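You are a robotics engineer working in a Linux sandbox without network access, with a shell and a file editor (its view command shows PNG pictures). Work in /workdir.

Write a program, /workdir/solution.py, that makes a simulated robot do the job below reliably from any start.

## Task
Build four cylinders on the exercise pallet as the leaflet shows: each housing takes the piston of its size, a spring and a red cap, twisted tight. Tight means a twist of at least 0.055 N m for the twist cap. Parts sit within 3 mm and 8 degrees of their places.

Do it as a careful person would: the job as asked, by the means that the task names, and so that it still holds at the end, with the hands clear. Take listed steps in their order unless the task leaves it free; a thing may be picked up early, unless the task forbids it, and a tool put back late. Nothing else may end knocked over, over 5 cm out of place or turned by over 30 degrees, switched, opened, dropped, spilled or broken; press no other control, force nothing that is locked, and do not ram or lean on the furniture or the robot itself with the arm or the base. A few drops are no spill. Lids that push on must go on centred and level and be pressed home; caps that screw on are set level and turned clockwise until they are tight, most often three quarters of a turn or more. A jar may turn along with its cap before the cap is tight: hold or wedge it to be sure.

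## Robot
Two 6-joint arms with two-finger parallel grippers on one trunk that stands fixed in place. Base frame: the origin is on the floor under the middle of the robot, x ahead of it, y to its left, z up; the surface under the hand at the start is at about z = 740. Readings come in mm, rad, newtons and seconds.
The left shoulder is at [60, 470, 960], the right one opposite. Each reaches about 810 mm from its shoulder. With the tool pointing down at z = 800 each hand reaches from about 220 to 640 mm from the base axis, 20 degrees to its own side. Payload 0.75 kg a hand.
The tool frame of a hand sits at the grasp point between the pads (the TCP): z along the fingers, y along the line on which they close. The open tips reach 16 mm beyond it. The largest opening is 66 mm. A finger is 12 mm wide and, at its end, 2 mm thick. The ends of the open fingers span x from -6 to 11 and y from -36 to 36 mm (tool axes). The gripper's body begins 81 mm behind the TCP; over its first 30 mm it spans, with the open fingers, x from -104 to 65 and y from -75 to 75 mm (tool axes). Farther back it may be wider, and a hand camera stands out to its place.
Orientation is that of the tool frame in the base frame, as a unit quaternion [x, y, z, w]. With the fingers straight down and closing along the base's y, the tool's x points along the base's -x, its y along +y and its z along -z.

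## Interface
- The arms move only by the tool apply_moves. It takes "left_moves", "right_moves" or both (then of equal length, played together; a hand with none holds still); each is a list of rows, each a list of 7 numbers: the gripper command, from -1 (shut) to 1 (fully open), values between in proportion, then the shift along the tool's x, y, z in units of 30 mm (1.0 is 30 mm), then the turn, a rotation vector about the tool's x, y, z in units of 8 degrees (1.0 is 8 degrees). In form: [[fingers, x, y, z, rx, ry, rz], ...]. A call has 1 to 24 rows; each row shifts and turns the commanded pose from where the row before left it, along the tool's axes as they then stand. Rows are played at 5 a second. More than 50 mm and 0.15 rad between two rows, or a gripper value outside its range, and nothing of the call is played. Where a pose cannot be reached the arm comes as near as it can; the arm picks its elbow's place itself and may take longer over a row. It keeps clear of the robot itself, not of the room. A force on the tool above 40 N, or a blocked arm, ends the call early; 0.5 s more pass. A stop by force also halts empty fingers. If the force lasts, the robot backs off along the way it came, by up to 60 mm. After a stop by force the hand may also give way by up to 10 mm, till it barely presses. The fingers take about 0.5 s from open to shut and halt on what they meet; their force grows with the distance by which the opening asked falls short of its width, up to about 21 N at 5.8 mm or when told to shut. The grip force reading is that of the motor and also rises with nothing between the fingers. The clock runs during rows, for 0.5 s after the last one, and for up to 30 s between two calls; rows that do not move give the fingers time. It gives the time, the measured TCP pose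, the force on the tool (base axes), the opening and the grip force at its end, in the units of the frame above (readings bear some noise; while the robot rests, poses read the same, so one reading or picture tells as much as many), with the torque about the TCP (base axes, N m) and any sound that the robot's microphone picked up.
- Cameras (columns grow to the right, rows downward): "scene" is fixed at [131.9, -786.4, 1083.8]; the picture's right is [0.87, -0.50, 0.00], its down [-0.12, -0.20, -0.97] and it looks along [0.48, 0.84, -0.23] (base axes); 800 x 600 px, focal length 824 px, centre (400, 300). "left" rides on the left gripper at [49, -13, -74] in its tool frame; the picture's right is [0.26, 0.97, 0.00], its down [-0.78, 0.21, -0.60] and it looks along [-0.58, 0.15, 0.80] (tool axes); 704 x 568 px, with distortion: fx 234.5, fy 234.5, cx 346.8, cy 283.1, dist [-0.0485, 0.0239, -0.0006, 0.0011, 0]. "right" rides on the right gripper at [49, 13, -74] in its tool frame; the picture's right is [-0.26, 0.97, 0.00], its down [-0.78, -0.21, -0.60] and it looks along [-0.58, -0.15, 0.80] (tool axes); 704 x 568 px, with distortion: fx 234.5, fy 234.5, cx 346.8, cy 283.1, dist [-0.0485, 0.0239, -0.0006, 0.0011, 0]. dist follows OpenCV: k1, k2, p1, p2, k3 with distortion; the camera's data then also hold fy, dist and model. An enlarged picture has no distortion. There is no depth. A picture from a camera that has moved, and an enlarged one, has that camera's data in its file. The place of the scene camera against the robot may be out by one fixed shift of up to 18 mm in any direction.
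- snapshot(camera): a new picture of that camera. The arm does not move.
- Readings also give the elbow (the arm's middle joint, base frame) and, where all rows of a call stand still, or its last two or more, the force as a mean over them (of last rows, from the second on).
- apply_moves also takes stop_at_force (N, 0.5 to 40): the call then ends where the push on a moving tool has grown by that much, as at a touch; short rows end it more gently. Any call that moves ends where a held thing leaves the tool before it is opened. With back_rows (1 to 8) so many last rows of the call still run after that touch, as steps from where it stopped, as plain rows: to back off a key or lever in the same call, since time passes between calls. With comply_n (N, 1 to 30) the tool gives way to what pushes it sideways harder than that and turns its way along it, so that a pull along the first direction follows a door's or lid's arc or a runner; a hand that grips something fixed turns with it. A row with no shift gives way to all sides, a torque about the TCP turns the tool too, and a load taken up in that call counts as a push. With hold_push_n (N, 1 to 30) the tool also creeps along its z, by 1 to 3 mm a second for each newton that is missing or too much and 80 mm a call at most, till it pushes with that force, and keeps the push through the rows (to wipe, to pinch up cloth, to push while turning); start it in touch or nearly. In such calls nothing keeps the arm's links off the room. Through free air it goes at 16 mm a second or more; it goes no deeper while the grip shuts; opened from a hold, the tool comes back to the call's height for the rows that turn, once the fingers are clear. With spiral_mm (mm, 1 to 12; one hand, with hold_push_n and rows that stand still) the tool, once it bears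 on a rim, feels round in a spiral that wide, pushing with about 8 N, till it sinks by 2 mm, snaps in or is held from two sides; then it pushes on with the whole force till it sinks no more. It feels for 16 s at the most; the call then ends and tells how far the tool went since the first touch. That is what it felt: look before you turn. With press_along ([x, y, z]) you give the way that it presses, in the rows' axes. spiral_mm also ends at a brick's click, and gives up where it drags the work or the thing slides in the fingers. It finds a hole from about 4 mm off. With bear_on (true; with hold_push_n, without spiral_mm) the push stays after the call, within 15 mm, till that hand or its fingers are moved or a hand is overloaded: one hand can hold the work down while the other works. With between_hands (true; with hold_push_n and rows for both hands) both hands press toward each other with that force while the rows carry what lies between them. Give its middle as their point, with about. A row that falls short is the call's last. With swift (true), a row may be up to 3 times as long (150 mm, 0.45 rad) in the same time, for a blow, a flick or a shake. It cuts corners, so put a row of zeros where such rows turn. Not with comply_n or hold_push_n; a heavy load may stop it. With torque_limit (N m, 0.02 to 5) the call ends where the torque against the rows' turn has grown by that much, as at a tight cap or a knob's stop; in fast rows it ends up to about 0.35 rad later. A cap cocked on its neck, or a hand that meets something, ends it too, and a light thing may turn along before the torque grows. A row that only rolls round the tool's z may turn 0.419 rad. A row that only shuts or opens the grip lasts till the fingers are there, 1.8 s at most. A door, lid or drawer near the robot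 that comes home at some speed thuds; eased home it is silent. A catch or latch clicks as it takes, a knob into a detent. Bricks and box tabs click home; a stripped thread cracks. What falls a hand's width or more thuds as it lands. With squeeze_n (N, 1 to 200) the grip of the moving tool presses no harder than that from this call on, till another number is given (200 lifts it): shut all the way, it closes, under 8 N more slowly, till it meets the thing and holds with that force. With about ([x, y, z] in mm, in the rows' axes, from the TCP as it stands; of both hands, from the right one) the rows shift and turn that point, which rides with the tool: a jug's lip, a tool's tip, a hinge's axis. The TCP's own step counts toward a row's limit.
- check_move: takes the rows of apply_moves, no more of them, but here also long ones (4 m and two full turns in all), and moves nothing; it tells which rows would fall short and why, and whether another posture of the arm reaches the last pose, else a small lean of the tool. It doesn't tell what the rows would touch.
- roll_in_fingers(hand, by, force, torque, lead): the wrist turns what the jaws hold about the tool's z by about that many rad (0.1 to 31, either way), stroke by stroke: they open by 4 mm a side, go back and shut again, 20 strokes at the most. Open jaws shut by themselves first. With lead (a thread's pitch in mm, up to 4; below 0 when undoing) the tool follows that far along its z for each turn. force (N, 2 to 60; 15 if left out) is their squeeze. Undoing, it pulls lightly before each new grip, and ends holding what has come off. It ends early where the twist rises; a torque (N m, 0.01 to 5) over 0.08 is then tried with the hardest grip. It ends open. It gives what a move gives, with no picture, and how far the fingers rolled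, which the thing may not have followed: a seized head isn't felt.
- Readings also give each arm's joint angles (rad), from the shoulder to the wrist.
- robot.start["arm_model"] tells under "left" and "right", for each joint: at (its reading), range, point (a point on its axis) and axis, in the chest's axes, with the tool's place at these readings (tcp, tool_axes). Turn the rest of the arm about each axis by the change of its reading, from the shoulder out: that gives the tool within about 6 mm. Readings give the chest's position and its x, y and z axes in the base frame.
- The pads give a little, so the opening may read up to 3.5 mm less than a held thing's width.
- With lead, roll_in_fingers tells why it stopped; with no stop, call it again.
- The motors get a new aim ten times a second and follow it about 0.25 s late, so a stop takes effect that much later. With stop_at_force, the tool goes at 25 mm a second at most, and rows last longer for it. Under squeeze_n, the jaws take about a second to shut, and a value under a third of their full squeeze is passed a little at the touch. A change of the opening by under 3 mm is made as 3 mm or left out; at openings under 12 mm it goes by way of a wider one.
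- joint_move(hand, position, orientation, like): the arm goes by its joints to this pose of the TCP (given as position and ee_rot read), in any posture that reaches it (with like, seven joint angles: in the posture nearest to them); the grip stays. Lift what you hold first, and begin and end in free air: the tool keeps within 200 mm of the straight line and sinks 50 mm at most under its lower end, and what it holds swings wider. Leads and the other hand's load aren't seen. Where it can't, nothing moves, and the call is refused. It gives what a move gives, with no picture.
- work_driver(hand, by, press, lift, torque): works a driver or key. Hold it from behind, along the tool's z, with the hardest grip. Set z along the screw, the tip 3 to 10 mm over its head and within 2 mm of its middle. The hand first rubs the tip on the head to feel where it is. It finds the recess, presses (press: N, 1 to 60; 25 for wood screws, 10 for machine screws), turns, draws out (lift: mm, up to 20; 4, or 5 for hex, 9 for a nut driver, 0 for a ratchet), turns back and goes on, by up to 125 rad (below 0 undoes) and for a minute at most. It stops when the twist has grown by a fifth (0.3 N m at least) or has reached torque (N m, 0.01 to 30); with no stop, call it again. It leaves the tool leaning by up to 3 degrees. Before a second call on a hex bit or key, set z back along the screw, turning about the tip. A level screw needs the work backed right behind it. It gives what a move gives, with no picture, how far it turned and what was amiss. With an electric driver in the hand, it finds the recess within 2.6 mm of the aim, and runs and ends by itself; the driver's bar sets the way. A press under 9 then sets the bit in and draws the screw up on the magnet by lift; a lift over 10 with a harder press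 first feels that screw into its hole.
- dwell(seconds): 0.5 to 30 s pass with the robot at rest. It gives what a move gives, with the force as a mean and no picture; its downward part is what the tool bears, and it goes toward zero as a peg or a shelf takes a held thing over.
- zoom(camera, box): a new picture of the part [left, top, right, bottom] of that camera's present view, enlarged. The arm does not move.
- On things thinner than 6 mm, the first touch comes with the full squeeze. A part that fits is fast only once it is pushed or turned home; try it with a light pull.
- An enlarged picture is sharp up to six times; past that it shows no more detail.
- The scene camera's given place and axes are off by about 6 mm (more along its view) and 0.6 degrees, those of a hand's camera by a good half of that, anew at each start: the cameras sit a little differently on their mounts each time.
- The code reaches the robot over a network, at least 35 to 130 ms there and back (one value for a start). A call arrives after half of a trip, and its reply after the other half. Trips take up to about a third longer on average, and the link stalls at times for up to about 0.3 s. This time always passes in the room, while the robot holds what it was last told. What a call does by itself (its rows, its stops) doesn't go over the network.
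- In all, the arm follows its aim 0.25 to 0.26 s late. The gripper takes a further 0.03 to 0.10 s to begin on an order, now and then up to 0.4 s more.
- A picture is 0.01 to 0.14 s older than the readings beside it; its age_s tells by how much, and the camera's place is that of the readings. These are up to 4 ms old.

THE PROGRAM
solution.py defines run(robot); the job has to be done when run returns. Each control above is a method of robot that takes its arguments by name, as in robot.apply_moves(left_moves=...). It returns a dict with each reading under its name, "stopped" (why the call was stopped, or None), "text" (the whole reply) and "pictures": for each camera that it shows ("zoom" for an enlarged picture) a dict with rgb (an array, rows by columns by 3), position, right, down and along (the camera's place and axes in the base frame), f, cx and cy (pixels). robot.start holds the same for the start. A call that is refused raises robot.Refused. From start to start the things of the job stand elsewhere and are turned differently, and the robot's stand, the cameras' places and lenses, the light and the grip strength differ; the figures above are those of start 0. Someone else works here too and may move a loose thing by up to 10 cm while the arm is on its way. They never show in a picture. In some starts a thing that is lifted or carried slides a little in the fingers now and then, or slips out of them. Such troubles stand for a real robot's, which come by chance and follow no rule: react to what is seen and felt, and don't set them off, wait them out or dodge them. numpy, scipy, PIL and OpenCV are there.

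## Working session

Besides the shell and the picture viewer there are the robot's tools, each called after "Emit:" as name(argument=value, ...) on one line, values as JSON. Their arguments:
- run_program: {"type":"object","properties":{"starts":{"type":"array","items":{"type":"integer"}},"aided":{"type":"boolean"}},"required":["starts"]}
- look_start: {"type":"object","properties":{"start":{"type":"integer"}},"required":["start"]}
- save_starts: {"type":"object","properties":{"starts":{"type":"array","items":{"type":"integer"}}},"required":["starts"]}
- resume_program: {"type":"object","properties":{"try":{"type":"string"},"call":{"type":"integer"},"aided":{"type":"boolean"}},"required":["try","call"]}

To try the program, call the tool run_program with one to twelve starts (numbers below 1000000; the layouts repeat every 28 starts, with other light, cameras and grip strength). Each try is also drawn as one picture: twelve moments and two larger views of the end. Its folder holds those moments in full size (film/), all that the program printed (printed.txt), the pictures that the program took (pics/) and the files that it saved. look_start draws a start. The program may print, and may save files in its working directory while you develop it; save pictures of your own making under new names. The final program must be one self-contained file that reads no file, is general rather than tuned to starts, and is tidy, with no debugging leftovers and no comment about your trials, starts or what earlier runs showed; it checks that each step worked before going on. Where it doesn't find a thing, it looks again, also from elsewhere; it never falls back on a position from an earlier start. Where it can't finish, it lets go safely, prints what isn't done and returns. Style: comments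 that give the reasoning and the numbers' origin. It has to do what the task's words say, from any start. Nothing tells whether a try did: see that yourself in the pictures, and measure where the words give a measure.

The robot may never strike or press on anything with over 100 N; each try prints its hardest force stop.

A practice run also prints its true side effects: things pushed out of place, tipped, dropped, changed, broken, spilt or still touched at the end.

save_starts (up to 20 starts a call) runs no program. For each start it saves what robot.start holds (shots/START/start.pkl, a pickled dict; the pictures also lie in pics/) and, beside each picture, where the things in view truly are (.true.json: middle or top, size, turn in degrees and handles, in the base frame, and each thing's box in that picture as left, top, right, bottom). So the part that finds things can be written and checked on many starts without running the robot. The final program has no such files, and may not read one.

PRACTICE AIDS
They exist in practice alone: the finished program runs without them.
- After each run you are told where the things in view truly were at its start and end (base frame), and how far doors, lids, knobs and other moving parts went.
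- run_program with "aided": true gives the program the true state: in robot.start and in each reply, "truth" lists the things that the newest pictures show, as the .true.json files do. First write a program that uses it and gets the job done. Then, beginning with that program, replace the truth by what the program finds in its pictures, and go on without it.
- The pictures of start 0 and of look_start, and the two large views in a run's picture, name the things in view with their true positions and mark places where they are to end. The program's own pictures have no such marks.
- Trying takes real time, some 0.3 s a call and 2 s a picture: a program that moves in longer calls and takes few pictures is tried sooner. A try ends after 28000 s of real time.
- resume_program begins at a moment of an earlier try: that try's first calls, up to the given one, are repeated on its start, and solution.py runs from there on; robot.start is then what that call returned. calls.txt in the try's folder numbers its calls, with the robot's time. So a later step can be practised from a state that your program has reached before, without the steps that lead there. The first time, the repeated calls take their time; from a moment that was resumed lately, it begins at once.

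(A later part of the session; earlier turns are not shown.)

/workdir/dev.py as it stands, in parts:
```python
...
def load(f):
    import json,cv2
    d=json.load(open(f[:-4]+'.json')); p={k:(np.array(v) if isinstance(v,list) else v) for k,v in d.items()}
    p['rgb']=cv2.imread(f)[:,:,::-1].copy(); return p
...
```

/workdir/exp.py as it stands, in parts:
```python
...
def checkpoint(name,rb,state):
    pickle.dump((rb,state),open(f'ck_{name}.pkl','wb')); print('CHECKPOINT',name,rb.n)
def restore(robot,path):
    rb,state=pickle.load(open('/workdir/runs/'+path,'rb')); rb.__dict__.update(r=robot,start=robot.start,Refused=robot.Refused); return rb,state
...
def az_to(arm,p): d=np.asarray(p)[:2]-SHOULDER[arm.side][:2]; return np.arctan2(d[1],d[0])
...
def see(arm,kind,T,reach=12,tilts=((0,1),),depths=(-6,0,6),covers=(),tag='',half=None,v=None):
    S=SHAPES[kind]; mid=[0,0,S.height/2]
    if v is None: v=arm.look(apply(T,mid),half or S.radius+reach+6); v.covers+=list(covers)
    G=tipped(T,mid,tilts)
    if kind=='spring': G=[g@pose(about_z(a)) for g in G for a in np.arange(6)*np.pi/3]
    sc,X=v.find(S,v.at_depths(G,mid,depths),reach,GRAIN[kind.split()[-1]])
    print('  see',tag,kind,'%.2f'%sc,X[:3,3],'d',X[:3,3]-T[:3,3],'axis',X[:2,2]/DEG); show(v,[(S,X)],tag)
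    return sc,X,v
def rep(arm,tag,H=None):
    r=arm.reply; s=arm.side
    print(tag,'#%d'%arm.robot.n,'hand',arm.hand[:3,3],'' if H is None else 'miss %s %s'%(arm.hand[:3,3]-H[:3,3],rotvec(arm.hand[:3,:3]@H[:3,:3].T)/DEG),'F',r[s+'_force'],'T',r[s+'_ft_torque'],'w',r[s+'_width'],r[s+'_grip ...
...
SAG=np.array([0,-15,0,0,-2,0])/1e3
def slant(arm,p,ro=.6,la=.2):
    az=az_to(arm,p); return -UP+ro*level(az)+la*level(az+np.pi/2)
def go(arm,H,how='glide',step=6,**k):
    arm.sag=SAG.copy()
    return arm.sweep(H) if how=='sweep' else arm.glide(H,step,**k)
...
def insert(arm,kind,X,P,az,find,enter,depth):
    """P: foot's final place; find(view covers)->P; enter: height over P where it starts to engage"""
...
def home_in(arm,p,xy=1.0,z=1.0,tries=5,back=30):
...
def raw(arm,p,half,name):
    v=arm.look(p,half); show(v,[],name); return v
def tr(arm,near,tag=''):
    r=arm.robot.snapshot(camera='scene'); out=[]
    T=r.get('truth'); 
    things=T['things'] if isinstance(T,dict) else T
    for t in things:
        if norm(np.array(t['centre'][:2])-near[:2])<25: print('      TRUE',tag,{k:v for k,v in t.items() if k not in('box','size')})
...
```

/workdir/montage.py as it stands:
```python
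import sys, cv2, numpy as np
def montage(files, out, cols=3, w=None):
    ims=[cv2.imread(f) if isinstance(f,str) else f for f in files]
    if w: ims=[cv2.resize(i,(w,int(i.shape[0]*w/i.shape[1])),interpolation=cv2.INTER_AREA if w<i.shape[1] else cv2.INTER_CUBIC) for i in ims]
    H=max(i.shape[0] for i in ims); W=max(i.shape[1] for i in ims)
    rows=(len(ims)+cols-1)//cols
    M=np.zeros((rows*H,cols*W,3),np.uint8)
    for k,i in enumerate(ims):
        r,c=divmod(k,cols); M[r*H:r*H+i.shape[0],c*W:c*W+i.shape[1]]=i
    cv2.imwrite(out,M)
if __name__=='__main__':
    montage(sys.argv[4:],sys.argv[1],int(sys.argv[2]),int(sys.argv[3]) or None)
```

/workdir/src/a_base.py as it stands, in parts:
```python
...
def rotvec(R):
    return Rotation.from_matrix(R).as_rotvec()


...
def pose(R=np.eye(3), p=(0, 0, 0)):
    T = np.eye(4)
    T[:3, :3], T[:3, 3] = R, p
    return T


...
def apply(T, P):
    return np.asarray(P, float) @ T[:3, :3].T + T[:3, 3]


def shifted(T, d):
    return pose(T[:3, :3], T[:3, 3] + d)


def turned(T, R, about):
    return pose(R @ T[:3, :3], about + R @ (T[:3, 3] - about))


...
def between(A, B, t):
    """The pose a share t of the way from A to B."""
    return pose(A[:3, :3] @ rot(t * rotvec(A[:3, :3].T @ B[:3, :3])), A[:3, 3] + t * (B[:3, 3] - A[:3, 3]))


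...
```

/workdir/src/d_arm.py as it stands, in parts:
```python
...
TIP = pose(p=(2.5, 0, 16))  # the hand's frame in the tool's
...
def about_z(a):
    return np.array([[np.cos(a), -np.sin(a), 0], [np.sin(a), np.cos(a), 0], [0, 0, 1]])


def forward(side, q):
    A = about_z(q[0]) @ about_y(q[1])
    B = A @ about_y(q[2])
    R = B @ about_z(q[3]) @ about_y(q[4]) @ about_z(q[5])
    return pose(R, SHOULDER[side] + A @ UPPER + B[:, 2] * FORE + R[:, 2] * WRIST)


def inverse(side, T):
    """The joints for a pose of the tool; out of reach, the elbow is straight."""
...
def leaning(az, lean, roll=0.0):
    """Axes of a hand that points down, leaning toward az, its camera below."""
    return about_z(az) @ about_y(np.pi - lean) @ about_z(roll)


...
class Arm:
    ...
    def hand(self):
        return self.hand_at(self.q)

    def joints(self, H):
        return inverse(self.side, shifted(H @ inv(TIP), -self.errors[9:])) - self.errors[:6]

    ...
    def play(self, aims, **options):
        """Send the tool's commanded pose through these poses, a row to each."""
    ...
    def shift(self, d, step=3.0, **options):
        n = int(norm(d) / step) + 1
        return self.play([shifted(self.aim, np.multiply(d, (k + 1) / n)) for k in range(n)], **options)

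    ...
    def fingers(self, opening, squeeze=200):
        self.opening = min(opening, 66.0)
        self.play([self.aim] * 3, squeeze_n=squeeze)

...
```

Emit:
resume_program(try="022_start26", call=127, aided=true)

```text
start 26: the program ran to its end; ended at 209 s after 29 calls; force stops 0; side effects: none; picture: runs/026_start26/film.png
truly, at the start (base frame, mm): narrow housing middle [600.0, 300.0, 760.0], turned -179.0 degrees; narrow piston middle [486.0, 313.0, 760.0], turned 21.0 degrees; piston spring middle [540.0, -155.0, 756.0], turned 30.0 degrees; wide housing middle [600.0, 168.0, 760.0], turned 167.0 degrees; wide piston middle [478.0, 186.0, 760.0], turned -10.0 degrees; piston spring middle [560.0, -365.0, 756.0], turned 165.0 degrees; wide housing middle [631.0, 399.0, 760.0], turned 124.0 degrees; wide piston middle [472.0, 395.0, 760.0], turned -10.0 degrees; piston spring middle [489.0, -248.0, 756.0], turned -163.0 degrees; wide housing middle [459.0, 251.0, 759.0], turned 5.0 degrees; wide piston middle [551.0, 247.0, 760.0], turned 45.0 degrees; piston spring middle [420.0, -209.0, 748.0], turned 55.0 degrees; twist cap middle [610.0, -126.0, 762.0], turned -90.0 degrees; twist cap middle [610.0, -195.0, 762.0], turned -65.0 degrees; twist cap middle [610.0, -265.0, 762.0], turned -40.0 degrees; twist cap middle [610.0, -334.0, 762.0], turned -15.0 degrees
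truly, at the end (base frame, mm): narrow housing middle [600.0, 300.0, 760.0], turned -179.0 degrees; narrow piston middle [486.0, 313.0, 760.0], turned 21.0 degrees; wide housing middle [464.0, 2.0, 801.0], turned 102.0 degrees; wide piston middle [478.0, 186.0, 760.0], turned -10.0 degrees; piston spring middle [560.0, -365.0, 756.0], turned 164.0 degrees; wide housing middle [631.0, 399.0, 760.0], turned 124.0 degrees; wide piston middle [472.0, 395.0, 760.0], turned -10.0 degrees; piston spring middle [489.0, -248.0, 756.0], turned -163.0 degrees; wide housing middle [459.0, 251.0, 759.0], turned 5.0 degrees; wide piston middle [464.0, 2.0, 804.0], turned -20.0 degrees; twist cap middle [464.0, 2.0, 815.0], turned -111.0 degrees; twist cap middle [610.0, -195.0, 762.0], turned -65.0 degrees; twist cap middle [610.0, -265.0, 762.0], turned -40.0 degrees; twist cap middle [610.0, -334.0, 762.0], turned -15.0 degrees; exercise pallet middle [521.0, 36.0, 772.0], turned -90.0 degrees; pallet fixture middle [520.0, 35.0, 755.0], turned -90.0 degrees
 [459.74  -2.93 811.12] d [-0.18 -0.15  0.04] axis [-0.8   0.32]
  see h wide housing 0.52 [460.02  -2.74 793.62] d [-0.46 -1.61  3.25] axis [-5.74 -2.8 ]
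   off [-0.28 -0.19 -3.11]
      TRUE  {'name': 'wide housing', 'centre': [464.0, 2.0, 802.0], 'yaw': 120.0, 'tilt': 1, 'foot_top_z': [789.0, 814.0]}
      TRUE  {'name': 'wide piston', 'centre': [464.0, 2.0, 804.0], 'yaw': -2.0, 'tilt': 1, 'foot_top_z': [792.0, 816.0]}
      TRUE  {'name': 'twist cap', 'centre': [464.0, 2.0, 815.0], 'yaw': -93.0, 'tilt': 0, 'foot_top_z': [810.0, 819.0]}
twist #152 hand [464.53  -1.07 815.79]  F [-4.8, -6.3, 5.0] T [0.26, 0.06, 0.09] w 38.6 21.2 
  see twist cap 0.83 [459.07  -2.45 811.33] d [-0.14 -0.08  0.08] axis [-0.72  0.69]
  see h wide housing 0.48 [460.03  -2.18 793.49] d [ 0.01  0.56 -0.13] axis [-5.91 -1.73]
   off [-0.96 -0.27 -2.76]
      TRUE  {'name': 'wide housing', 'centre': [463.0, 2.0, 802.0], 'yaw': 100.0, 'tilt': 0, 'foot_top_z': [789.0, 814.0]}
      TRUE  {'name': 'wide piston', 'centre': [463.0, 2.0, 804.0], 'yaw': -22.0, 'tilt': 0, 'foot_top_z': [792.0, 816.0]}
      TRUE  {'name': 'twist cap', 'centre': [463.0, 2.0, 815.0], 'yaw': -113.0, 'tilt': 0, 'foot_top_z': [810.0, 819.0]}
open #155 hand [463.82  -4.77 809.39]  F [-4.7, -6.2, 1.3] T [0.1, -0.04, 0.11] w 53.6 0.0 
      TRUE  {'name': 'wide housing', 'centre': [464.0, 2.0, 801.0], 'yaw': 102.0, 'tilt': 0, 'foot_top_z': [789.0, 814.0]}
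      TRUE  {'name': 'wide piston', 'centre': [464.0, 2.0, 804.0], 'yaw': -20.0, 'tilt': 0, 'foot_top_z': [792.0, 816.0]}
      TRUE  {'name': 'twist cap', 'centre': [464.0, 2.0, 815.0], 'yaw': -111.0, 'tilt': 0, 'foot_top_z': [811.0, 819.0]}
time_s: 208.5
left_position: [333.5, 335.8, 921.7]
left_ee_rot: [0.02, 0.999, 0.021, 0.025]
left_force: [-0.6, 0.3, -0.4]
left_mean force: [0.1, -0.33, -0.38]
left_ft_torque: [0.03, -0.04, 0.0]
left_width: 16.3
left_gripper_force: 0.1
left_joint angles: [0.496, -0.079, 0.0, 2.145, -0.07, 1.052, 0.489]
left_elbow: [91.0, 453.0, 1264.0]
right_position: [456.4, 1.1, 826.9]
right_ee_rot: [-0.064, 0.958, 0.061, 0.272]
right_force: [-4.7, -6.2, 1.3]
right_mean force: [-4.66, -6.58, 1.62]
right_ft_torque: [0.1, -0.04, 0.11]
right_width: 53.6
right_gripper_force: 0.0
right_joint angles: [0.983, 0.81, 0.0, 1.201, -0.529, 0.749, 1.173]
right_elbow: [203.1, -255.0, 1123.9]
right joints allow a turn about the tool's z of: [1.745, -4.189]
chest position: [0.0, 0.0, 960.2]
chest axes: [[1.0, 0.0, 0.0], [0.0, 1.0, 0.0], [0.0, 0.0, 1.0]]
```

```bash
cd /workdir; grep -v "wide piston\|see h\|spring" runs/026_start26/printed.txt | head -60 | cut -c1-190; python3 montage.py v/m.png 3 520 runs/026_start26/x{03,05,09,11,13,15}*.jpg
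```

```text
[ 0.77  0.75  1.26  0.44  0.66 -0.68] True
   off [-2.85 -9.06 26.42]
   home 0 [ 0.04  0.23 -1.56]
   home 1 [0.84 1.08 0.57]
   home 2 [-0.05  0.14  1.02]
  see enter cap 0.78 [459.18  -5.23 818.3 ] d [-0.02 -0.06  0.02] axis [-0.45 -0.6 ]
   off [-0.51  0.12  8.65]
      TRUE  {'name': 'wide housing', 'centre': [465.0, 0.0, 801.0], 'yaw': 147.0, 'tilt': 0, 'foot_top_z': [789.0, 814.0]}
      TRUE  {'name': 'twist cap', 'centre': [464.0, 0.0, 822.0], 'yaw': -50.0, 'tilt': 0, 'foot_top_z': [818.0, 826.0]}
CHECKPOINT enter 136
press #137 hand [460.41  -4.06 818.35]  F [-4.3, -4.7, 1.5] T [-0.09, 0.04, 0.07] w 38.4 20.9 

  see press cap 0.79 [459.35  -4.93 813.41] d [-0.01 -0.03  0.03] axis [-0.39 -0.57]
   off [-0.4   0.19  0.81]
      TRUE  {'name': 'wide housing', 'centre': [465.0, 0.0, 801.0], 'yaw': 147.0, 'tilt': 0, 'foot_top_z': [789.0, 814.0]}
      TRUE  {'name': 'twist cap', 'centre': [464.0, 0.0, 817.0], 'yaw': -50.0, 'tilt': 0, 'foot_top_z': [813.0, 821.0]}
press #140 hand [461.82  -2.89 815.51]  F [-2.8, -3.3, 4.7] T [-0.22, 0.09, 0.06] w 38.4 21.1 

  see press cap 0.78 [460.34  -3.69 811.09] d [-0.05 -0.02 -0.15] axis [-0.1  -0.55]
   off [-0.32 -0.25  0.17]
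      TRUE  {'name': 'wide housing', 'centre': [465.0, 1.0, 802.0], 'yaw': 147.0, 'tilt': 0, 'foot_top_z': [789.0, 814.0]}
      TRUE  {'name': 'twist cap', 'centre': [465.0, 1.0, 815.0], 'yaw': -50.0, 'tilt': 0, 'foot_top_z': [811.0, 819.0]}
press #143 hand [462.27  -1.42 815.93]  F [-7.7, -8.9, 11.1] T [-0.25, 0.2, 0.11] w 38.4 20.6 

  see press cap 0.76 [460.81  -2.29 810.98] d [-0.07 -0.14 -0.06] axis [0.4  0.44]
   off [0.18 0.2  0.33]
      TRUE  {'name': 'wide housing', 'centre': [466.0, 2.0, 802.0], 'yaw': 146.0, 'tilt': 1, 'foot_top_z': [789.0, 815.0]}
      TRUE  {'name': 'twist cap', 'centre': [466.0, 2.0, 815.0], 'yaw': -50.0, 'tilt': 1, 'foot_top_z': [810.0, 819.0]}
CHECKPOINT pressed 145
twist #146 hand [464.27   2.39 815.61]  F [2.8, 2.5, 8.6] T [-0.1, 0.26, 0.07] w 38.8 21.2 
  see twist cap 0.78 [460.06  -1.72 810.73] d [-2.59 -3.2   0.62] axis [-0.51 -0.1 ]
   off [-0.42 -0.59 -0.24]
      TRUE  {'name': 'wide housing', 'centre': [465.0, 3.0, 801.0], 'yaw': 140.0, 'tilt': 0, 'foot_top_z': [789.0, 814.0]}
      TRUE  {'name': 'twist cap', 'centre': [465.0, 3.0, 814.0], 'yaw': -73.0, 'tilt': 0, 'foot_top_z': [810.0, 818.0]}
twist #149 hand [465.21  -0.3  815.85]  F [-5.1, -6.2, 5.1] T [0.2, 0.07, 0.04] w 38.6 21.1 
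  see twist cap 0.80 [459.74  -2.93 811.12] d [-0.18 -0.15  0.04] axis [-0.8   0.32]
   off [-0.28 -0.19 -3.11]
      TRUE  {'name': 'wide housing', 'centre': [464.0, 2.0, 802.0], 'yaw': 120.0, 'tilt': 1, 'foot_top_z': [789.0, 814.0]}
      TRUE  {'name': 'twist cap', 'centre': [464.0, 2.0, 815.0], 'yaw': -93.0, 'tilt': 0, 'foot_top_z': [810.0, 819.0]}
twist #152 hand [464.53  -1.07 815.79]  F [-4.8, -6.3, 5.0] T [0.26, 0.06, 0.09] w 38.6 21.2 
  see twist cap 0.83 [459.07  -2.45 811.33] d [-0.14 -0.08  0.08] axis [-0.72  0.69]
   off [-0.96 -0.27 -2.76]
      TRUE  {'name': 'wide housing', 'centre': [463.0, 2.0, 802.0], 'yaw': 100.0, 'tilt': 0, 'foot_top_z': [789.0, 814.0]}
      TRUE  {'name': 'twist cap', 'centre': [463.0, 2.0, 815.0], 'yaw': -113.0, 'tilt': 0, 'foot_top_z': [810.0, 819.0]}
open #155 hand [463.82  -4.77 809.39]  F [-4.7, -6.2, 1.3] T [0.1, -0.04, 0.11] w 53.6 0.0 
      TRUE  {'name': 'wide housing', 'centre': [464.0, 2.0, 801.0], 'yaw': 102.0, 'tilt': 0, 'foot_top_z': [789.0, 814.0]}
      TRUE  {'name': 'twist cap', 'centre': [464.0, 2.0, 815.0], 'yaw': -111.0, 'tilt': 0, 'foot_top_z': [811.0, 819.0]}
time_s: 208.5
left_position: [333.5, 335.8, 921.7]
left_ee_rot: [0.02, 0.999, 0.021, 0.025]
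left_force: [-0.6, 0.3, -0.4]
left_mean force: [0.1, -0.33, -0.38]
left_ft_torque: [0.03, -0.04, 0.0]
left_width: 16.3
left_gripper_force: 0.1
left_joint angles: [0.496, -0.079, 0.0, 2.145, -0.07, 1.052, 0.489]
left_elbow: [91.0, 453.0, 1264.0]
right_position: [456.4, 1.1, 826.9]
right_ee_rot: [-0.064, 0.958, 0.061, 0.272]
right_force: [-4.7, -6.2, 1.3]
```

View /workdir/v/m.png

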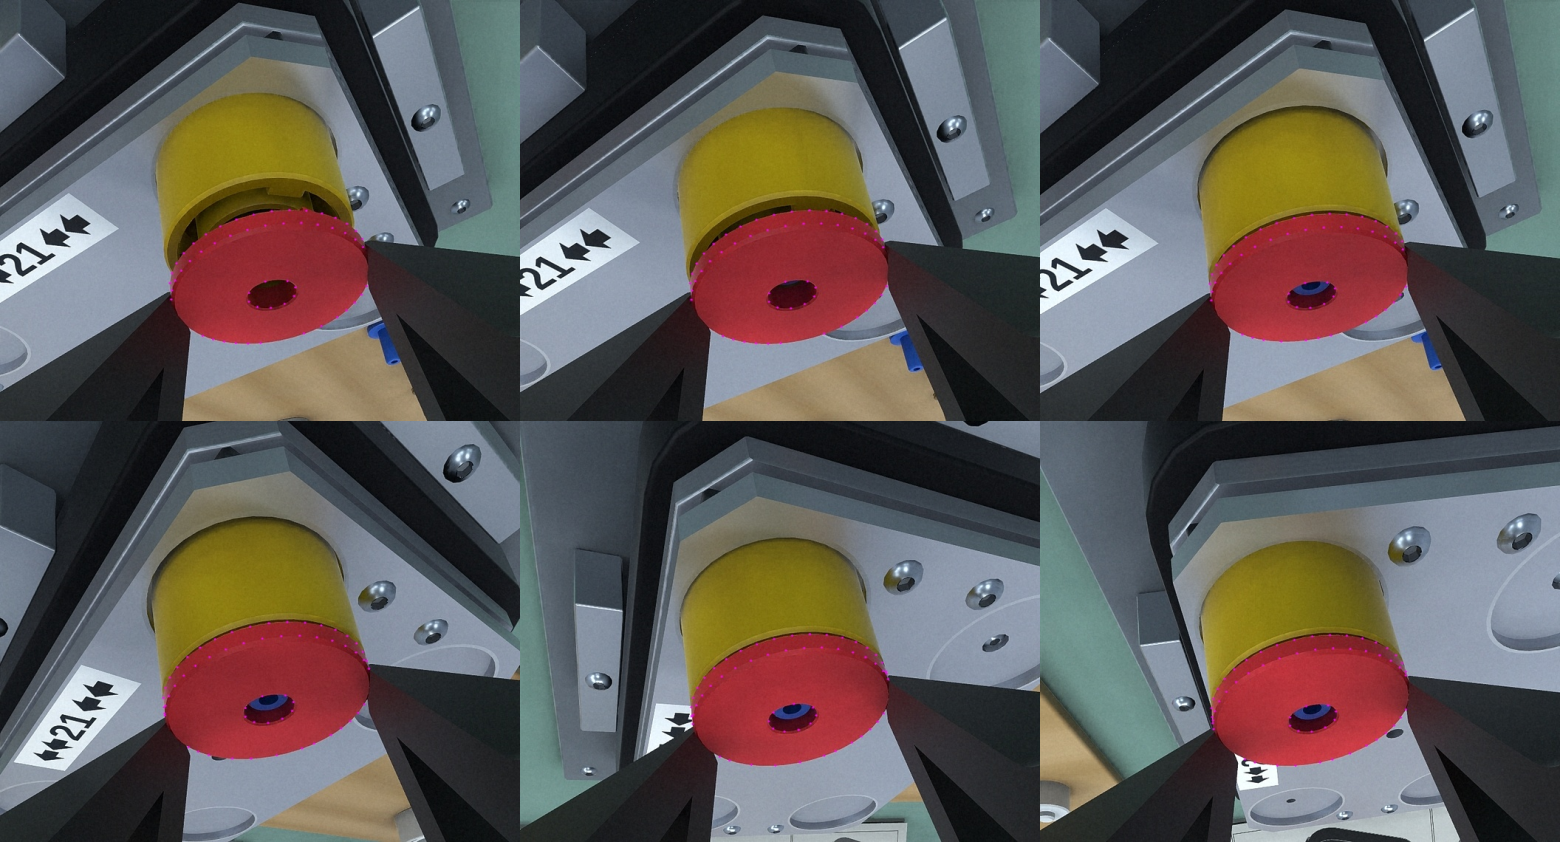

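```bash
cd /workdir; cat > solution.py <<'EOF'
import sys; sys.path.insert(0,'/workdir')
from exp import *
def run(robot):
    rb,(arms,pal,obs,Th,X)=restore(robot,'026_start26/ck_pressed.pkl'); A=arms['right']; L=arms['left']
    rng=np.random.default_rng(0); log=[]
    q0=inverse('right',A.aim)
    def rec(a): 
        r=a.reply; log.append((a.side,inverse(a.side,a.aim),a.q.copy(),np.array(r[a.side+'_mean force']),np.array(r[a.side+'_ft_torque'])))
    for k in range(30):
        q=q0+rng.uniform(-1,1,6)*np.array([15,15,10,30,30,30])/1e3
        A.play([forward('right',q)]*4); rec(A)
    tr(A,Th[:3,3])
    q0=L.q.copy()
    for k in range(30):
        q=q0+rng.uniform(-1,1,6)*np.array([15,35,30,30,30,30])/1e3
        L.play([forward('left',q)]*4); rec(L)
    pickle.dump(log,open('stiff.pkl','wb'))
EOF
cat > t20.py <<'EOF'
import sys,pickle; sys.path.insert(0,'src')
from d_arm import *
np.set_printoptions(precision=2,suppress=True,linewidth=170)
def jac(side,q):
    T=forward(side,q); J=[]
    for i in range(6):
        U=forward(side,q+1e-5*np.eye(6)[i]); J.append(np.r_[(U[:3,3]-T[:3,3])/1e3,rotvec(U[:3,:3]@T[:3,:3].T)]/1e-5)
    return np.array(J).T
log=pickle.load(open(sys.argv[1],'rb'))
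for side in ('right','left'):
    D=np.array([a-q for s,a,q,F,T in log if s==side]); tau=np.array([-jac(s,q).T@np.r_[F,T] for s,a,q,F,T in log if s==side])
    for j in range(6):
        c=np.polyfit(D[:,j],tau[:,j],1); print(side,j,'K %.1f zero at %.1f mrad, rms %.3f'%(c[0],-c[1]/c[0]*1e3,np.std(np.polyval(c,D[:,j])-tau[:,j])),'lead range',D[:,j].min()*1e3,D[:,j].max()*1e3,'tau',tau[:,j].min().round(2),tau[:,j].max().round(2))
EOF
```

```text
(no output)
```

Emit:
resume_program(try="026_start26", call=145, aided=true)

```text
start 26: the program ran to its end; ended at 283 s after 61 calls; force stops 0; side effects: cy cap is still touched; cy housing is still touched; picture: runs/027_start26/film.png
truly, at the start (base frame, mm): narrow housing middle [600.0, 300.0, 760.0], turned -179.0 degrees; narrow piston middle [486.0, 313.0, 760.0], turned 21.0 degrees; piston spring middle [540.0, -155.0, 756.0], turned 30.0 degrees; wide housing middle [600.0, 168.0, 760.0], turned 167.0 degrees; wide piston middle [478.0, 186.0, 760.0], turned -10.0 degrees; piston spring middle [560.0, -365.0, 756.0], turned 165.0 degrees; wide housing middle [631.0, 399.0, 760.0], turned 124.0 degrees; wide piston middle [472.0, 395.0, 760.0], turned -10.0 degrees; piston spring middle [489.0, -248.0, 756.0], turned -163.0 degrees; wide housing middle [459.0, 251.0, 759.0], turned 5.0 degrees; wide piston middle [551.0, 247.0, 760.0], turned 45.0 degrees; piston spring middle [420.0, -209.0, 748.0], turned 55.0 degrees; twist cap middle [610.0, -126.0, 762.0], turned -90.0 degrees; twist cap middle [610.0, -195.0, 762.0], turned -65.0 degrees; twist cap middle [610.0, -265.0, 762.0], turned -40.0 degrees; twist cap middle [610.0, -334.0, 762.0], turned -15.0 degrees
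truly, at the end (base frame, mm): narrow housing middle [600.0, 300.0, 760.0], turned -179.0 degrees; narrow piston middle [486.0, 313.0, 760.0], turned 21.0 degrees; wide housing middle [463.0, 2.0, 802.0], turned 147.0 degrees; wide piston middle [478.0, 186.0, 760.0], turned -10.0 degrees; piston spring middle [560.0, -365.0, 756.0], turned 164.0 degrees; wide housing middle [631.0, 399.0, 760.0], turned 124.0 degrees; wide piston middle [472.0, 395.0, 760.0], turned -10.0 degrees; piston spring middle [489.0, -248.0, 756.0], turned -163.0 degrees; wide housing middle [459.0, 251.0, 759.0], turned 5.0 degrees; wide piston middle [463.0, 2.0, 805.0], turned 25.0 degrees; piston spring middle [420.0, -209.0, 748.0], turned 55.0 degrees; twist cap middle [464.0, 2.0, 815.0], turned -51.0 degrees; twist cap middle [610.0, -195.0, 762.0], turned -65.0 degrees; twist cap middle [610.0, -265.0, 762.0], turned -40.0 degrees; twist cap middle [610.0, -334.0, 762.0], turned -15.0 degrees; exercise pallet middle [520.0, 36.0, 772.0], turned -90.0 degrees
      TRUE  {'name': 'wide housing', 'centre': [464.0, 2.0, 802.0], 'yaw': 147.0, 'tilt': 2, 'foot_top_z': [789.0, 815.0]}
      TRUE  {'name': 'twist cap', 'centre': [464.0, 2.0, 815.0], 'yaw': -51.0, 'tilt': 2, 'foot_top_z': [810.0, 820.0]}
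```

```bash
cd /workdir; python3 t20.py runs/027_start26/stiff.pkl
```

```text
right 0 K 63.7 zero at 6.2 mrad, rms 0.306 lead range -10.673521966849453 20.51410033661938 tau -1.27 1.11
right 1 K 163.5 zero at -12.9 mrad, rms 1.352 lead range -2.8817154553230084 29.351534842398387 tau 0.48 7.91
right 2 K 193.4 zero at -2.1 mrad, rms 1.348 lead range -9.171341270975297 15.708813044516878 tau -2.36 5.07
right 3 K 24.8 zero at -0.7 mrad, rms 0.205 lead range -23.18039373144615 4.614133983424196 tau -0.78 0.27
right 4 K 78.9 zero at 1.2 mrad, rms 0.689 lead range -20.86845087688749 16.66471898746824 tau -1.88 2.02
right 5 K 6.8 zero at 5.8 mrad, rms 0.068 lead range -7.327761825825507 35.10764460086513 tau -0.14 0.21
left 0 K 6.5 zero at -3.4 mrad, rms 0.102 lead range -10.247437292583816 7.59149969597056 tau -0.2 0.21
left 1 K 27.2 zero at 2.2 mrad, rms 0.502 lead range -21.274505182760763 10.406499900823825 tau -1.03 0.76
left 2 K 132.6 zero at -5.3 mrad, rms 0.754 lead range -23.083775015322328 7.916561587602011 tau -1.99 1.92
left 3 K 3.9 zero at 6.4 mrad, rms 0.074 lead range -1.5770140425281145 9.955027064331961 tau -0.14 0.13
left 4 K -38.0 zero at 8.3 mrad, rms 0.618 lead range -3.4954409876319925 16.26128640124169 tau -1.13 1.07
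left 5 K 2.7 zero at -2.5 mrad, rms 0.031 lead range -17.981958593584036 0.40969937230789233 tau -0.06 0.06
```

```bash
cd /workdir; cat >> exp.py <<'EOF'
def jac(side,q,p=None):
    T=forward(side,q); J=[]; x=apply(inv(T),T[:3,3] if p is None else p)
    for i in range(6):
        U=forward(side,q+1e-5*np.eye(6)[i]); J.append(np.r_[(apply(U,x)-apply(T,x))/1e3,rotvec(U[:3,:3]@T[:3,:3].T)]/1e-5)
    return np.array(J).T
STIFF=np.array([70,200,220,30,100,10.])
EOF
cat > solution.py <<'EOF'
import sys; sys.path.insert(0,'/workdir')
from exp import *
def run(robot):
    rb,(arms,pal,obs,Th)=restore(robot,'020_start26/ck_spring.pkl'); A=arms['right']; L=arms['left']
    rng=np.random.default_rng(0); log=[]
    def rec(a): 
        r=a.reply; log.append((a.side,inverse(a.side,a.aim),a.q.copy(),np.array(r[a.side+'_mean force']),np.array(r[a.side+'_ft_torque'])))
    for A,p,lean in ((A,[420,-60,745],30),(L,[420,110,745],30)):
        H=pose(leaning(az_to(A,p),lean*DEG),p); A.opening=0
        go(A,shifted(A.hand,UP*40)); go(A,shifted(H,UP*140),'sweep'); go(A,shifted(H,UP*10)); A.shift(-UP*20); rep(A,'touch')
        for k in range(30):
            n=rng.uniform(5,26); F=np.r_[rng.uniform(-.3,.3,2)*n,-n,0,0,0]
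            J=jac(A.side,A.q,(forward(A.side,A.q)@TIP)[:3,3])
            q=A.q+SAG+J.T@F/STIFF
            A.play([between(A.aim,forward(A.side,q),.5)]+[forward(A.side,q)]*4); rec(A); print(F[:3],A.reply[A.side+'_mean force'],A.hand[:3,3])
        go(A,shifted(H,UP*140)); go(A,pose(leaning(0,0),[330,330*np.sign(p[1]),900]),'sweep')
    pickle.dump(log,open('stiff.pkl','wb'))
EOF
```

```text
(no output)
```

Emit:
resume_program(try="020_start26", call=118)

```text
start 26: the program ran to its end; ended at 305 s after 74 calls; force stops 0; side effects: none; picture: runs/028_start26/film.png
truly, at the start (base frame, mm): narrow housing middle [600.0, 300.0, 760.0], turned -179.0 degrees; narrow piston middle [486.0, 313.0, 760.0], turned 21.0 degrees; piston spring middle [540.0, -155.0, 756.0], turned 30.0 degrees; wide housing middle [600.0, 168.0, 760.0], turned 167.0 degrees; wide piston middle [478.0, 186.0, 760.0], turned -10.0 degrees; piston spring middle [560.0, -365.0, 756.0], turned 165.0 degrees; wide housing middle [631.0, 399.0, 760.0], turned 124.0 degrees; wide piston middle [472.0, 395.0, 760.0], turned -10.0 degrees; piston spring middle [489.0, -248.0, 756.0], turned -163.0 degrees; wide housing middle [459.0, 251.0, 759.0], turned 5.0 degrees; wide piston middle [551.0, 247.0, 760.0], turned 45.0 degrees; piston spring middle [420.0, -209.0, 748.0], turned 55.0 degrees; twist cap middle [610.0, -126.0, 762.0], turned -90.0 degrees; twist cap middle [610.0, -195.0, 762.0], turned -65.0 degrees; twist cap middle [610.0, -265.0, 762.0], turned -40.0 degrees; twist cap middle [610.0, -334.0, 762.0], turned -15.0 degrees
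truly, at the end (base frame, mm): narrow housing middle [600.0, 300.0, 760.0], turned -179.0 degrees; narrow piston middle [486.0, 313.0, 760.0], turned 21.0 degrees; piston spring middle [465.0, 1.0, 804.0], turned 45.0 degrees; wide housing middle [465.0, 0.0, 801.0], turned 146.0 degrees; wide piston middle [478.0, 186.0, 760.0], turned -10.0 degrees; piston spring middle [560.0, -365.0, 756.0], turned 164.0 degrees; wide housing middle [631.0, 399.0, 760.0], turned 124.0 degrees; wide piston middle [472.0, 395.0, 760.0], turned -10.0 degrees; piston spring middle [489.0, -248.0, 756.0], turned -163.0 degrees; wide housing middle [459.0, 251.0, 759.0], turned 5.0 degrees; wide piston middle [465.0, 0.0, 804.0], turned 24.0 degrees; piston spring middle [420.0, -209.0, 748.0], turned 55.0 degrees; twist cap middle [610.0, -126.0, 762.0], turned -90.0 degrees; twist cap middle [610.0, -195.0, 762.0], turned -65.0 degrees; twist cap middle [610.0, -265.0, 762.0], turned -40.0 degrees; twist cap middle [610.0, -334.0, 762.0], turned -15.0 degrees
[2.6, 1.03, 4.94] [424.57 -61.26 742.52]
[  3.89  -0.   -14.25] [-1.95, 2.97, 8.07] [424.18 -62.43 741.68]
[  1.     4.14 -13.93] [4.53, 2.16, 8.32] [423.69 -61.49 741.98]
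[ -0.6    3.85 -24.93] [6.8, 2.11, 21.4] [423.63 -61.29 741.9 ]
[  0.27   2.65 -15.45] [2.76, 0.4, 13.88] [423.6  -60.95 741.99]
[  1.93   1.74 -13.71] [-0.68, -0.6, 10.29] [424.5  -61.98 742.56]
[ -5.68   3.38 -24.57] [12.61, 4.93, 18.69] [422.91 -60.79 741.86]
touch #159 hand [424.7  103.06 750.86]  F [-10.3, 10.0, 21.1] T [0.2, 0.26, 0.07] w 0.0 14.4 
[  6.87  -7.13 -24.48] [-5.04, 4.14, 23.41] [424.34 102.7  750.86]
[  6.68   6.35 -23.14] [-1.65, -9.83, 22.32] [424.35 102.85 751.53]
[ 2.3   1.9  -8.12] [0.05, -2.92, 5.25] [424.57 103.32 751.5 ]
[ -0.27  -3.58 -22.27] [1.42, 2.4, 23.17] [425.25 103.95 751.52]
[  5.55  -3.06 -21.84] [-3.54, 1.29, 22.67] [425.22 103.91 751.52]
[ -0.56   4.22 -16.32] [4.17, -7.43, 18.29] [424.99 104.53 751.1 ]
[ 0.81  0.4  -5.85] [1.46, -2.52, 4.11] [424.47 104.44 750.92]
[ 0.74 -1.63 -5.6 ] [0.33, 0.48, 2.53] [425.06 104.15 751.35]
[  0.16   5.39 -20.92] [4.73, -9.62, 21.12] [424.49 104.04 751.1 ]
[ 1.31 -1.66 -6.39] [0.51, 0.85, 4.28] [424.89 104.9  750.89]
[ -0.51   3.42 -12.23] [3.33, -5.3, 9.5] [424.19 105.22 751.67]
[ -2.43  -2.6  -16.81] [5.65, -0.9, 13.41] [424.19 104.68 751.97]
[ -3.89  -5.33 -23.65] [7.7, 2.01, 20.61] [424.23 104.73 751.97]
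[  0.57   0.36 -11.05] [1.92, -2.4, 7.07] [423.04 105.39 751.3 ]
[  0.8   -2.79 -22.  ] [7.25, -5.3, 15.74] [423.01 105.68 751.18]
[  2.61   1.04 -13.67] [3.63, -6.19, 8.58] [423.18 105.26 752.03]
[ -1.97   0.79 -25.14] [8.68, -6.11, 24.11] [422.67 105.16 751.79]
[  3.65  -3.72 -17.47] [3.51, -3.19, 12.1] [423.2  105.31 751.87]
[  3.33  -3.71 -13.54] [1.56, -1.86, 9.29] [422.88 106.03 751.28]
[ -1.13   4.41 -22.28] [6.29, -8.19, 22.09] [423.39 106.32 751.39]
[-0.42 -1.32 -5.21] [2.01, -0.16, 2.7] [422.25 106.12 750.99]
[ -2.54   2.27 -18.7 ] [7.99, -6.85, 17.58] [422.19 106.47 751.41]
[ -5.56   5.43 -24.82] [12.45, -11.13, 26.03] [421.41 106.37 751.16]
[-0.45 -0.26 -6.25] [1.77, -0.92, 6.24] [422.07 106.84 751.25]
[  4.36   2.53 -15.27] [-3.28, -2.28, 17.12] [422.1  106.62 751.38]
[ -1.59   2.5  -11.49] [2.51, -3.16, 12.87] [422.44 106.85 751.44]
[  0.15  -2.2  -23.51] [3.48, 0.42, 25.94] [422.94 106.59 751.74]
[ -2.86  -4.93 -25.89] [6.19, 2.91, 27.57] [422.35 106.24 751.61]
[  4.4    2.37 -23.48] [1.28, -5.85, 22.69] [421.64 107.11 751.43]
[  6.42   3.74 -25.13] [2.6, -10.99, 21.63] [421.93 107.26 751.5 ]
```

```bash
cd /workdir; python3 t20.py runs/028_start26/stiff.pkl
```

```text
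right 0 K 69.8 zero at 2.6 mrad, rms 0.187 lead range -63.334258988844596 54.768459486129515 tau -4.75 3.38
right 1 K 236.3 zero at -6.3 mrad, rms 0.809 lead range -1.930686989439656 55.81661321684373 tau 0.1 14.64
right 2 K 247.6 zero at 0.8 mrad, rms 1.176 lead range 4.996625802018428 44.96221801357336 tau -0.94 10.87
right 3 K 2.1 zero at 35.8 mrad, rms 0.147 lead range -55.576251633982224 2.8753925320735285 tau -0.52 0.27
right 4 K 120.9 zero at -1.6 mrad, rms 0.354 lead range -9.547183649998125 29.11220776964138 tau -0.56 4.27
right 5 K 1.5 zero at 4.8 mrad, rms 0.052 lead range -0.017341902690933865 61.345062252176035 tau -0.1 0.11
left 0 K 65.0 zero at 3.5 mrad, rms 0.280 lead range -47.80741202468952 67.98616325087248 tau -3.5 4.04
left 1 K 234.9 zero at -9.1 mrad, rms 0.801 lead range -2.3328293884794515 56.61457213493692 tau 1.43 16.77
left 2 K 293.7 zero at 0.1 mrad, rms 0.840 lead range 4.570281235005691 48.05317769410533 tau 0.85 14.66
left 3 K 2.6 zero at -8.2 mrad, rms 0.121 lead range -33.179897893088494 41.372170324874816 tau -0.31 0.34
left 4 K 123.0 zero at -5.3 mrad, rms 0.447 lead range -0.7007730030595682 36.02293729038003 tau 0.41 5.88
left 5 K 0.4 zero at -48.0 mrad, rms 0.056 lead range -42.822284979138004 32.93074701670681 tau -0.13 0.14
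```

```bash
cd /workdir; cat >> exp.py <<'EOF'
STIFF=np.array([67,235,270,15,122,10.]); SAG2=np.array([0,-8,0,0,-2,0])/1e3; BAND=np.array([2.0,8,8,3.5,3.5,3.5])/1e3
def pressed_aim(arm,H,c,F,way=0):
    q=arm.joints(H); J=jac(arm.side,q+arm.errors[:6],c)
    return forward(arm.side,q+SAG2+way*BAND+J.T@np.r_[0,0,-F,0,0,0]/STIFF)
def press(arm,c,F0,F1):
    H=arm.hand; return arm.play([pressed_aim(arm,H,c,F0+(F1-F0)*t) for t in (.25,.5,.75,1,1,1)])
def twist2(arm,c,a,F,step=4*DEG,H=None,**k):
    n=int(abs(a)/step)+1; H=arm.hand if H is None else H; P=[turned(H,about_z(a*i/n),c) for i in range(n+1)]
    aims=[pressed_aim(arm,P[i+1],c,F,np.clip((arm.joints(P[i+1])-arm.joints(P[i]))/.002,-1,1)) for i in range(n)]
    return arm.play(aims+aims[-1:]*2,**k)
def tr(arm,near,tag=''):
    r=arm.robot.snapshot(camera='scene'); T=r.get('truth'); things=T['things'] if isinstance(T,dict) else T
    D={t['name'].split()[-1]:t for t in things if norm(np.array(t['centre'][:2])-near[:2])<25}
    s=' '.join(f"{k} {t['centre'][:2]} yaw {t['yaw']} tilt {t['tilt']} z {t['foot_top_z']} |" for k,t in D.items() if k in('cap','housing'))
    if 'cap' in D and 'housing' in D: s+=' REL %d'%((D['cap']['yaw']-D['housing']['yaw'])%360)
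    print('      TRUE',tag,s)
EOF
cat > solution.py <<'EOF'
import sys; sys.path.insert(0,'/workdir')
from exp import *
def run(robot):
    rb,(arms,pal,obs,Th,X)=restore(robot,'026_start26/ck_enter.pkl'); A=arms['right']; L=arms['left']
    P=Th[:3,3]+UP*20.6
    A.shift(-UP*11,2); rep(A,'down'); tr(A,P)
    c=(A.hand@X)[:3,3]
    press(A,c,3,20); rep(A,'press'); tr(A,P); H=A.hand; c=(A.hand@X)[:3,3]
    for k in range(6):
        twist2(A,c,-10*DEG,20,H=H); H=turned(H,about_z(-10*DEG),c); rep(A,'twist',H); tr(A,P)
    v=raw(A,c,40,'tw')
    press(A,c,20,0); rep(A,'unpress'); tr(A,P)
    checkpoint('tw',rb,(arms,pal,obs,Th,X))
    go(A,shifted(A.hand,UP*3),step=1); rep(A,'lift'); tr(A,P); v=raw(A,c,40,'lift')
    go(A,shifted(A.hand,UP*5),step=1); rep(A,'lift'); tr(A,P); v=raw(A,c,40,'lift')
EOF
```

```text
(no output)
```

Emit:
resume_program(try="026_start26", call=136, aided=true)

```text
start 26: the program ran to its end; ended at 215 s after 25 calls; force stops 0; side effects: cy housing is still touched; picture: runs/029_start26/film.png
truly, at the start (base frame, mm): narrow housing middle [600.0, 300.0, 760.0], turned -179.0 degrees; narrow piston middle [486.0, 313.0, 760.0], turned 21.0 degrees; piston spring middle [540.0, -155.0, 756.0], turned 30.0 degrees; wide housing middle [600.0, 168.0, 760.0], turned 167.0 degrees; wide piston middle [478.0, 186.0, 760.0], turned -10.0 degrees; piston spring middle [560.0, -365.0, 756.0], turned 165.0 degrees; wide housing middle [631.0, 399.0, 760.0], turned 124.0 degrees; wide piston middle [472.0, 395.0, 760.0], turned -10.0 degrees; piston spring middle [489.0, -248.0, 756.0], turned -163.0 degrees; wide housing middle [459.0, 251.0, 759.0], turned 5.0 degrees; wide piston middle [551.0, 247.0, 760.0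], turned 45.0 degrees; piston spring middle [420.0, -209.0, 748.0], turned 55.0 degrees; twist cap middle [610.0, -126.0, 762.0], turned -90.0 degrees; twist cap middle [610.0, -195.0, 762.0], turned -65.0 degrees; twist cap middle [610.0, -265.0, 762.0], turned -40.0 degrees; twist cap middle [610.0, -334.0, 762.0], turned -15.0 degrees
truly, at the end (base frame, mm): narrow housing middle [600.0, 300.0, 760.0], turned -179.0 degrees; narrow piston middle [486.0, 313.0, 760.0], turned 21.0 degrees; wide housing middle [467.0, 0.0, 804.0], turned 90.0 degrees; wide piston middle [478.0, 186.0, 760.0], turned -10.0 degrees; piston spring middle [560.0, -365.0, 756.0], turned 164.0 degrees; wide housing middle [631.0, 399.0, 760.0], turned 124.0 degrees; wide piston middle [472.0, 395.0, 760.0], turned -10.0 degrees; piston spring middle [489.0, -248.0, 756.0], turned -163.0 degrees; wide housing middle [459.0, 251.0, 759.0], turned 5.0 degrees; twist cap middle [468.0, 0.0, 817.0], turned -106.0 degrees; twist cap middle [610.0, -195.0, 762.0], turned -65.0 degrees; twist cap middle [610.0, -265.0, 762.0], turned -40.0 degrees; twist cap middle [610.0, -334.0, 762.0], turned -15.0 degrees; exercise pallet middle [521.0, 36.0, 772.0], turned -90.0 degrees; pallet fixture middle [520.0, 35.0, 755.0], turned -90.0 degrees; cap board middle [565.0, -230.0, 753.0], turned -90.0 degrees
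 [789.0, 814.0] | cap [465.0, 1.0] yaw -53.0 tilt 0 z [811.0, 819.0] | REL 165
twist #141 hand [457.33 -12.73 795.13] miss [-2.67 -4.14 -6.94] [-1.34 -0.13  0.86] F [3.2, 3.4, 16.3] T [0.02, 0.43, 0.18] w 37.7 20.6 
      TRUE  housing [465.0, -1.0] yaw 138.0 tilt 1 z [789.0, 815.0] | cap [465.0, -1.0] yaw -58.0 tilt 1 z [811.0, 819.0] | REL 164
twist #143 hand [456.01 -12.07 794.27] miss [-4.18 -3.47 -7.8 ] [-0.89  0.71  0.2 ] F [2.5, 2.1, 15.7] T [0.04, 0.4, 0.13] w 37.6 21.0 
      TRUE  housing [465.0, -1.0] yaw 127.0 tilt 1 z [789.0, 814.0] | cap [465.0, -1.0] yaw -68.0 tilt 1 z [811.0, 819.0] | REL 165
twist #145 hand [455.43  -9.55 794.14] miss [-4.95 -0.9  -7.93] [ 0.15  1.24 -0.56] F [-5.7, -6.9, 18.0] T [0.26, 0.17, 0.12] w 37.6 21.1 
      TRUE  housing [466.0, 0.0] yaw 117.0 tilt 0 z [789.0, 814.0] | cap [466.0, 0.0] yaw -79.0 tilt 0 z [811.0, 819.0] | REL 164
twist #147 hand [453.34  -7.79 794.07] miss [-7.22  0.94 -8.  ] [ 0.4   1.88 -0.99] F [-5.8, -6.4, 21.6] T [0.17, 0.2, 0.16] w 37.4 21.1 
      TRUE  housing [466.0, 1.0] yaw 107.0 tilt 0 z [789.0, 814.0] | cap [466.0, 0.0] yaw -89.0 tilt 0 z [811.0, 819.0] | REL 164
twist #149 hand [452.76  -8.33 793.27] miss [-7.97  0.52 -8.8 ] [ 0.77  2.45 -1.23] F [-5.2, -6.6, 20.0] T [0.14, -0.03, 0.09] w 36.7 20.7 
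      TRUE  housing [466.0, 0.0] yaw 100.0 tilt 0 z [789.0, 814.0] | cap [466.0, 0.0] yaw -96.0 tilt 0 z [811.0, 819.0] | REL 164
twist #151 hand [447.79  -7.6  793.94] miss [-13.09   1.38  -8.13] [ 0.61  3.35 -0.5 ] F [-11.6, -13.4, 24.9] T [-0.11, 0.05, 0.19] w 34.7 20.8 
      TRUE  housing [465.0, 0.0] yaw 102.0 tilt 0 z [789.0, 814.0] | cap [465.0, 0.0] yaw -93.0 tilt 0 z [811.0, 819.0] | REL 165
unpress #154 hand [445.84  -7.13 795.01]  F [-1.7, -0.2, 1.1] T [-0.12, 0.14, -0.09] w 30.8 20.8 
      TRUE  housing [466.0, 1.0] yaw 104.0 tilt 2 z [789.0, 816.0] | cap [466.0, 1.0] yaw -92.0 tilt 2 z [811.0, 821.0] | REL 164
CHECKPOINT tw 155
STOP stopped in row 5 (right hand): the held thing left the tool; the commanded pose is now the measured one
lift #156 hand [438.65   2.52 805.43]  F [0.0, -0.5, 0.1] T [0.18, -0.03, 0.07] w 0.0 16.1 
      TRUE  housing [468.0, 2.0] yaw 98.0 tilt 16 z [787.0, 826.0] | cap [470.0, 5.0] yaw -98.0 tilt 16 z [808.0, 831.0] | REL 164
lift #159 hand [439.13   3.38 808.48]  F [-0.3, -0.7, -3.0] T [0.11, -0.09, 0.08] w 0.0 16.6 
      TRUE  housing [467.0, 0.0] yaw 90.0 tilt 8 z [788.0, 820.0] | cap [468.0, 0.0] yaw -106.0 tilt 8 z [810.0, 825.0] | REL 164
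```

```bash
cd /workdir; head -8 runs/029_start26/printed.txt | cut -c1-200;  python3 montage.py v/m.png 3 520 runs/029_start26/x*.jpg
```

```text
down #137 hand [461.63  -2.58 815.66]  F [-4.6, -4.1, 5.0] T [-0.22, 0.08, 0.06] w 38.4 21.3 
      TRUE  housing [465.0, 1.0] yaw 147.0 tilt 0 z [789.0, 814.0] | cap [465.0, 1.0] yaw -50.0 tilt 0 z [811.0, 819.0] | REL 163
press #139 hand [459.8   -8.61 802.07]  F [2.8, 4.2, 14.2] T [0.15, 0.04, -0.02] w 38.8 20.8 
      TRUE  housing [465.0, 1.0] yaw 142.0 tilt 0 z [789.0, 814.0] | cap [465.0, 1.0] yaw -53.0 tilt 0 z [811.0, 819.0] | REL 165
twist #141 hand [457.33 -12.73 795.13] miss [-2.67 -4.14 -6.94] [-1.34 -0.13  0.86] F [3.2, 3.4, 16.3] T [0.02, 0.43, 0.18] w 37.7 20.6 
      TRUE  housing [465.0, -1.0] yaw 138.0 tilt 1 z [789.0, 815.0] | cap [465.0, -1.0] yaw -58.0 tilt 1 z [811.0, 819.0] | REL 164
twist #143 hand [456.01 -12.07 794.27] miss [-4.18 -3.47 -7.8 ] [-0.89  0.71  0.2 ] F [2.5, 2.1, 15.7] T [0.04, 0.4, 0.13] w 37.6 21.0 
      TRUE  housing [465.0, -1.0] yaw 127.0 tilt 1 z [789.0, 814.0] | cap [465.0, -1.0] yaw -68.0 tilt 1 z [811.0, 819.0] | REL 165
```

View /workdir/v/m.png

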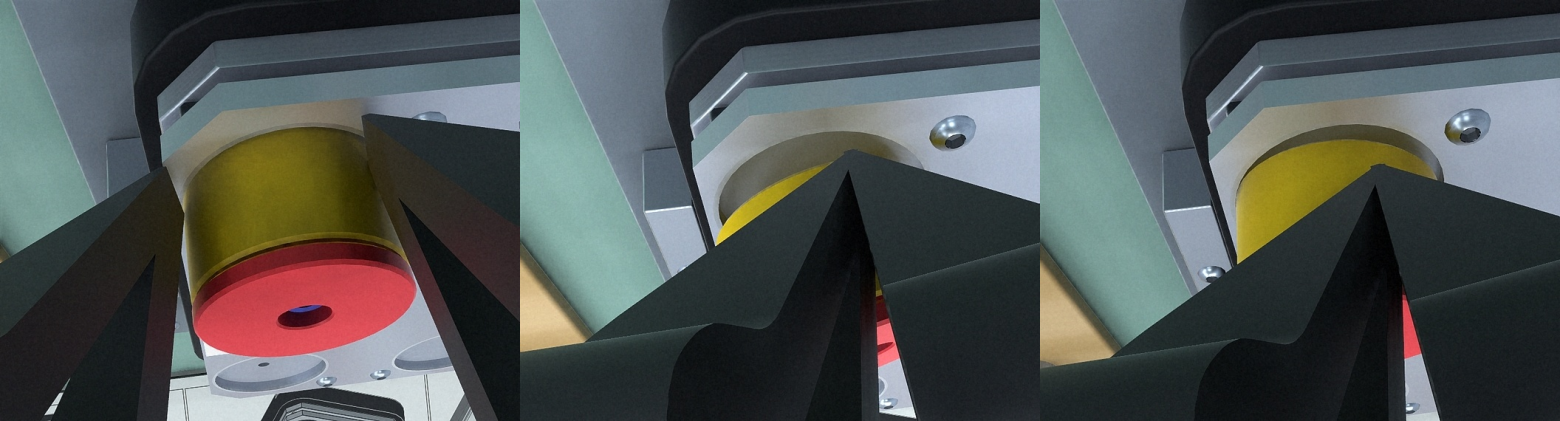

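```bash
cd /workdir; cat > solution.py <<'EOF'
import sys; sys.path.insert(0,'/workdir')
from exp import *
def run(robot):
    rb,(arms,pal,obs,Th,X)=restore(robot,'026_start26/ck_enter.pkl'); A=arms['right']; L=arms['left']
    P=Th[:3,3]+UP*20.6
    A.shift(-UP*11,2); rep(A,'down'); tr(A,P)
    A.shift(UP*3); A.fingers(50); rep(A,'open'); tr(A,P)
    T=A.hand@X
    go(A,shifted(A.hand,UP*20)); sc,T,v=see(A,'cap',pose(p=P+UP),6,tag='on'); tr(A,P)
    checkpoint('capon',rb,(arms,pal,obs,Th,T))
    c=T[:3,3]+UP*8; az=az_to(A,c)
    for F in (10,10,20,20,30,30):
        R=leaning(az+25*DEG,30*DEG); H=pose(R,c-R@[5.05,0,0]); d=slant(A,c)
        A.opening=28
        go(A,shifted(H,-d*20),'sweep'); home_in(A,H[:3,3]+UP*2,1.2,2)
        A.play([pressed_aim(A,H,c,F*t) for t in (.1,.25,.5,.75,1,1,1)]); rep(A,'press %d'%F,H); tr(A,P)
        for k in range(2):
            twist2(A,c,-25*DEG,F,H=H); H=turned(H,about_z(-25*DEG),c); rep(A,'twist',H); tr(A,P)
        raw(A,c,40,'tw')
        A.play([pressed_aim(A,H,c,F*t) for t in (.5,0)]+[pressed_aim(A,shifted(H,UP*z),c,0) for z in (8,16,16)])
EOF
```

```text
(no output)
```

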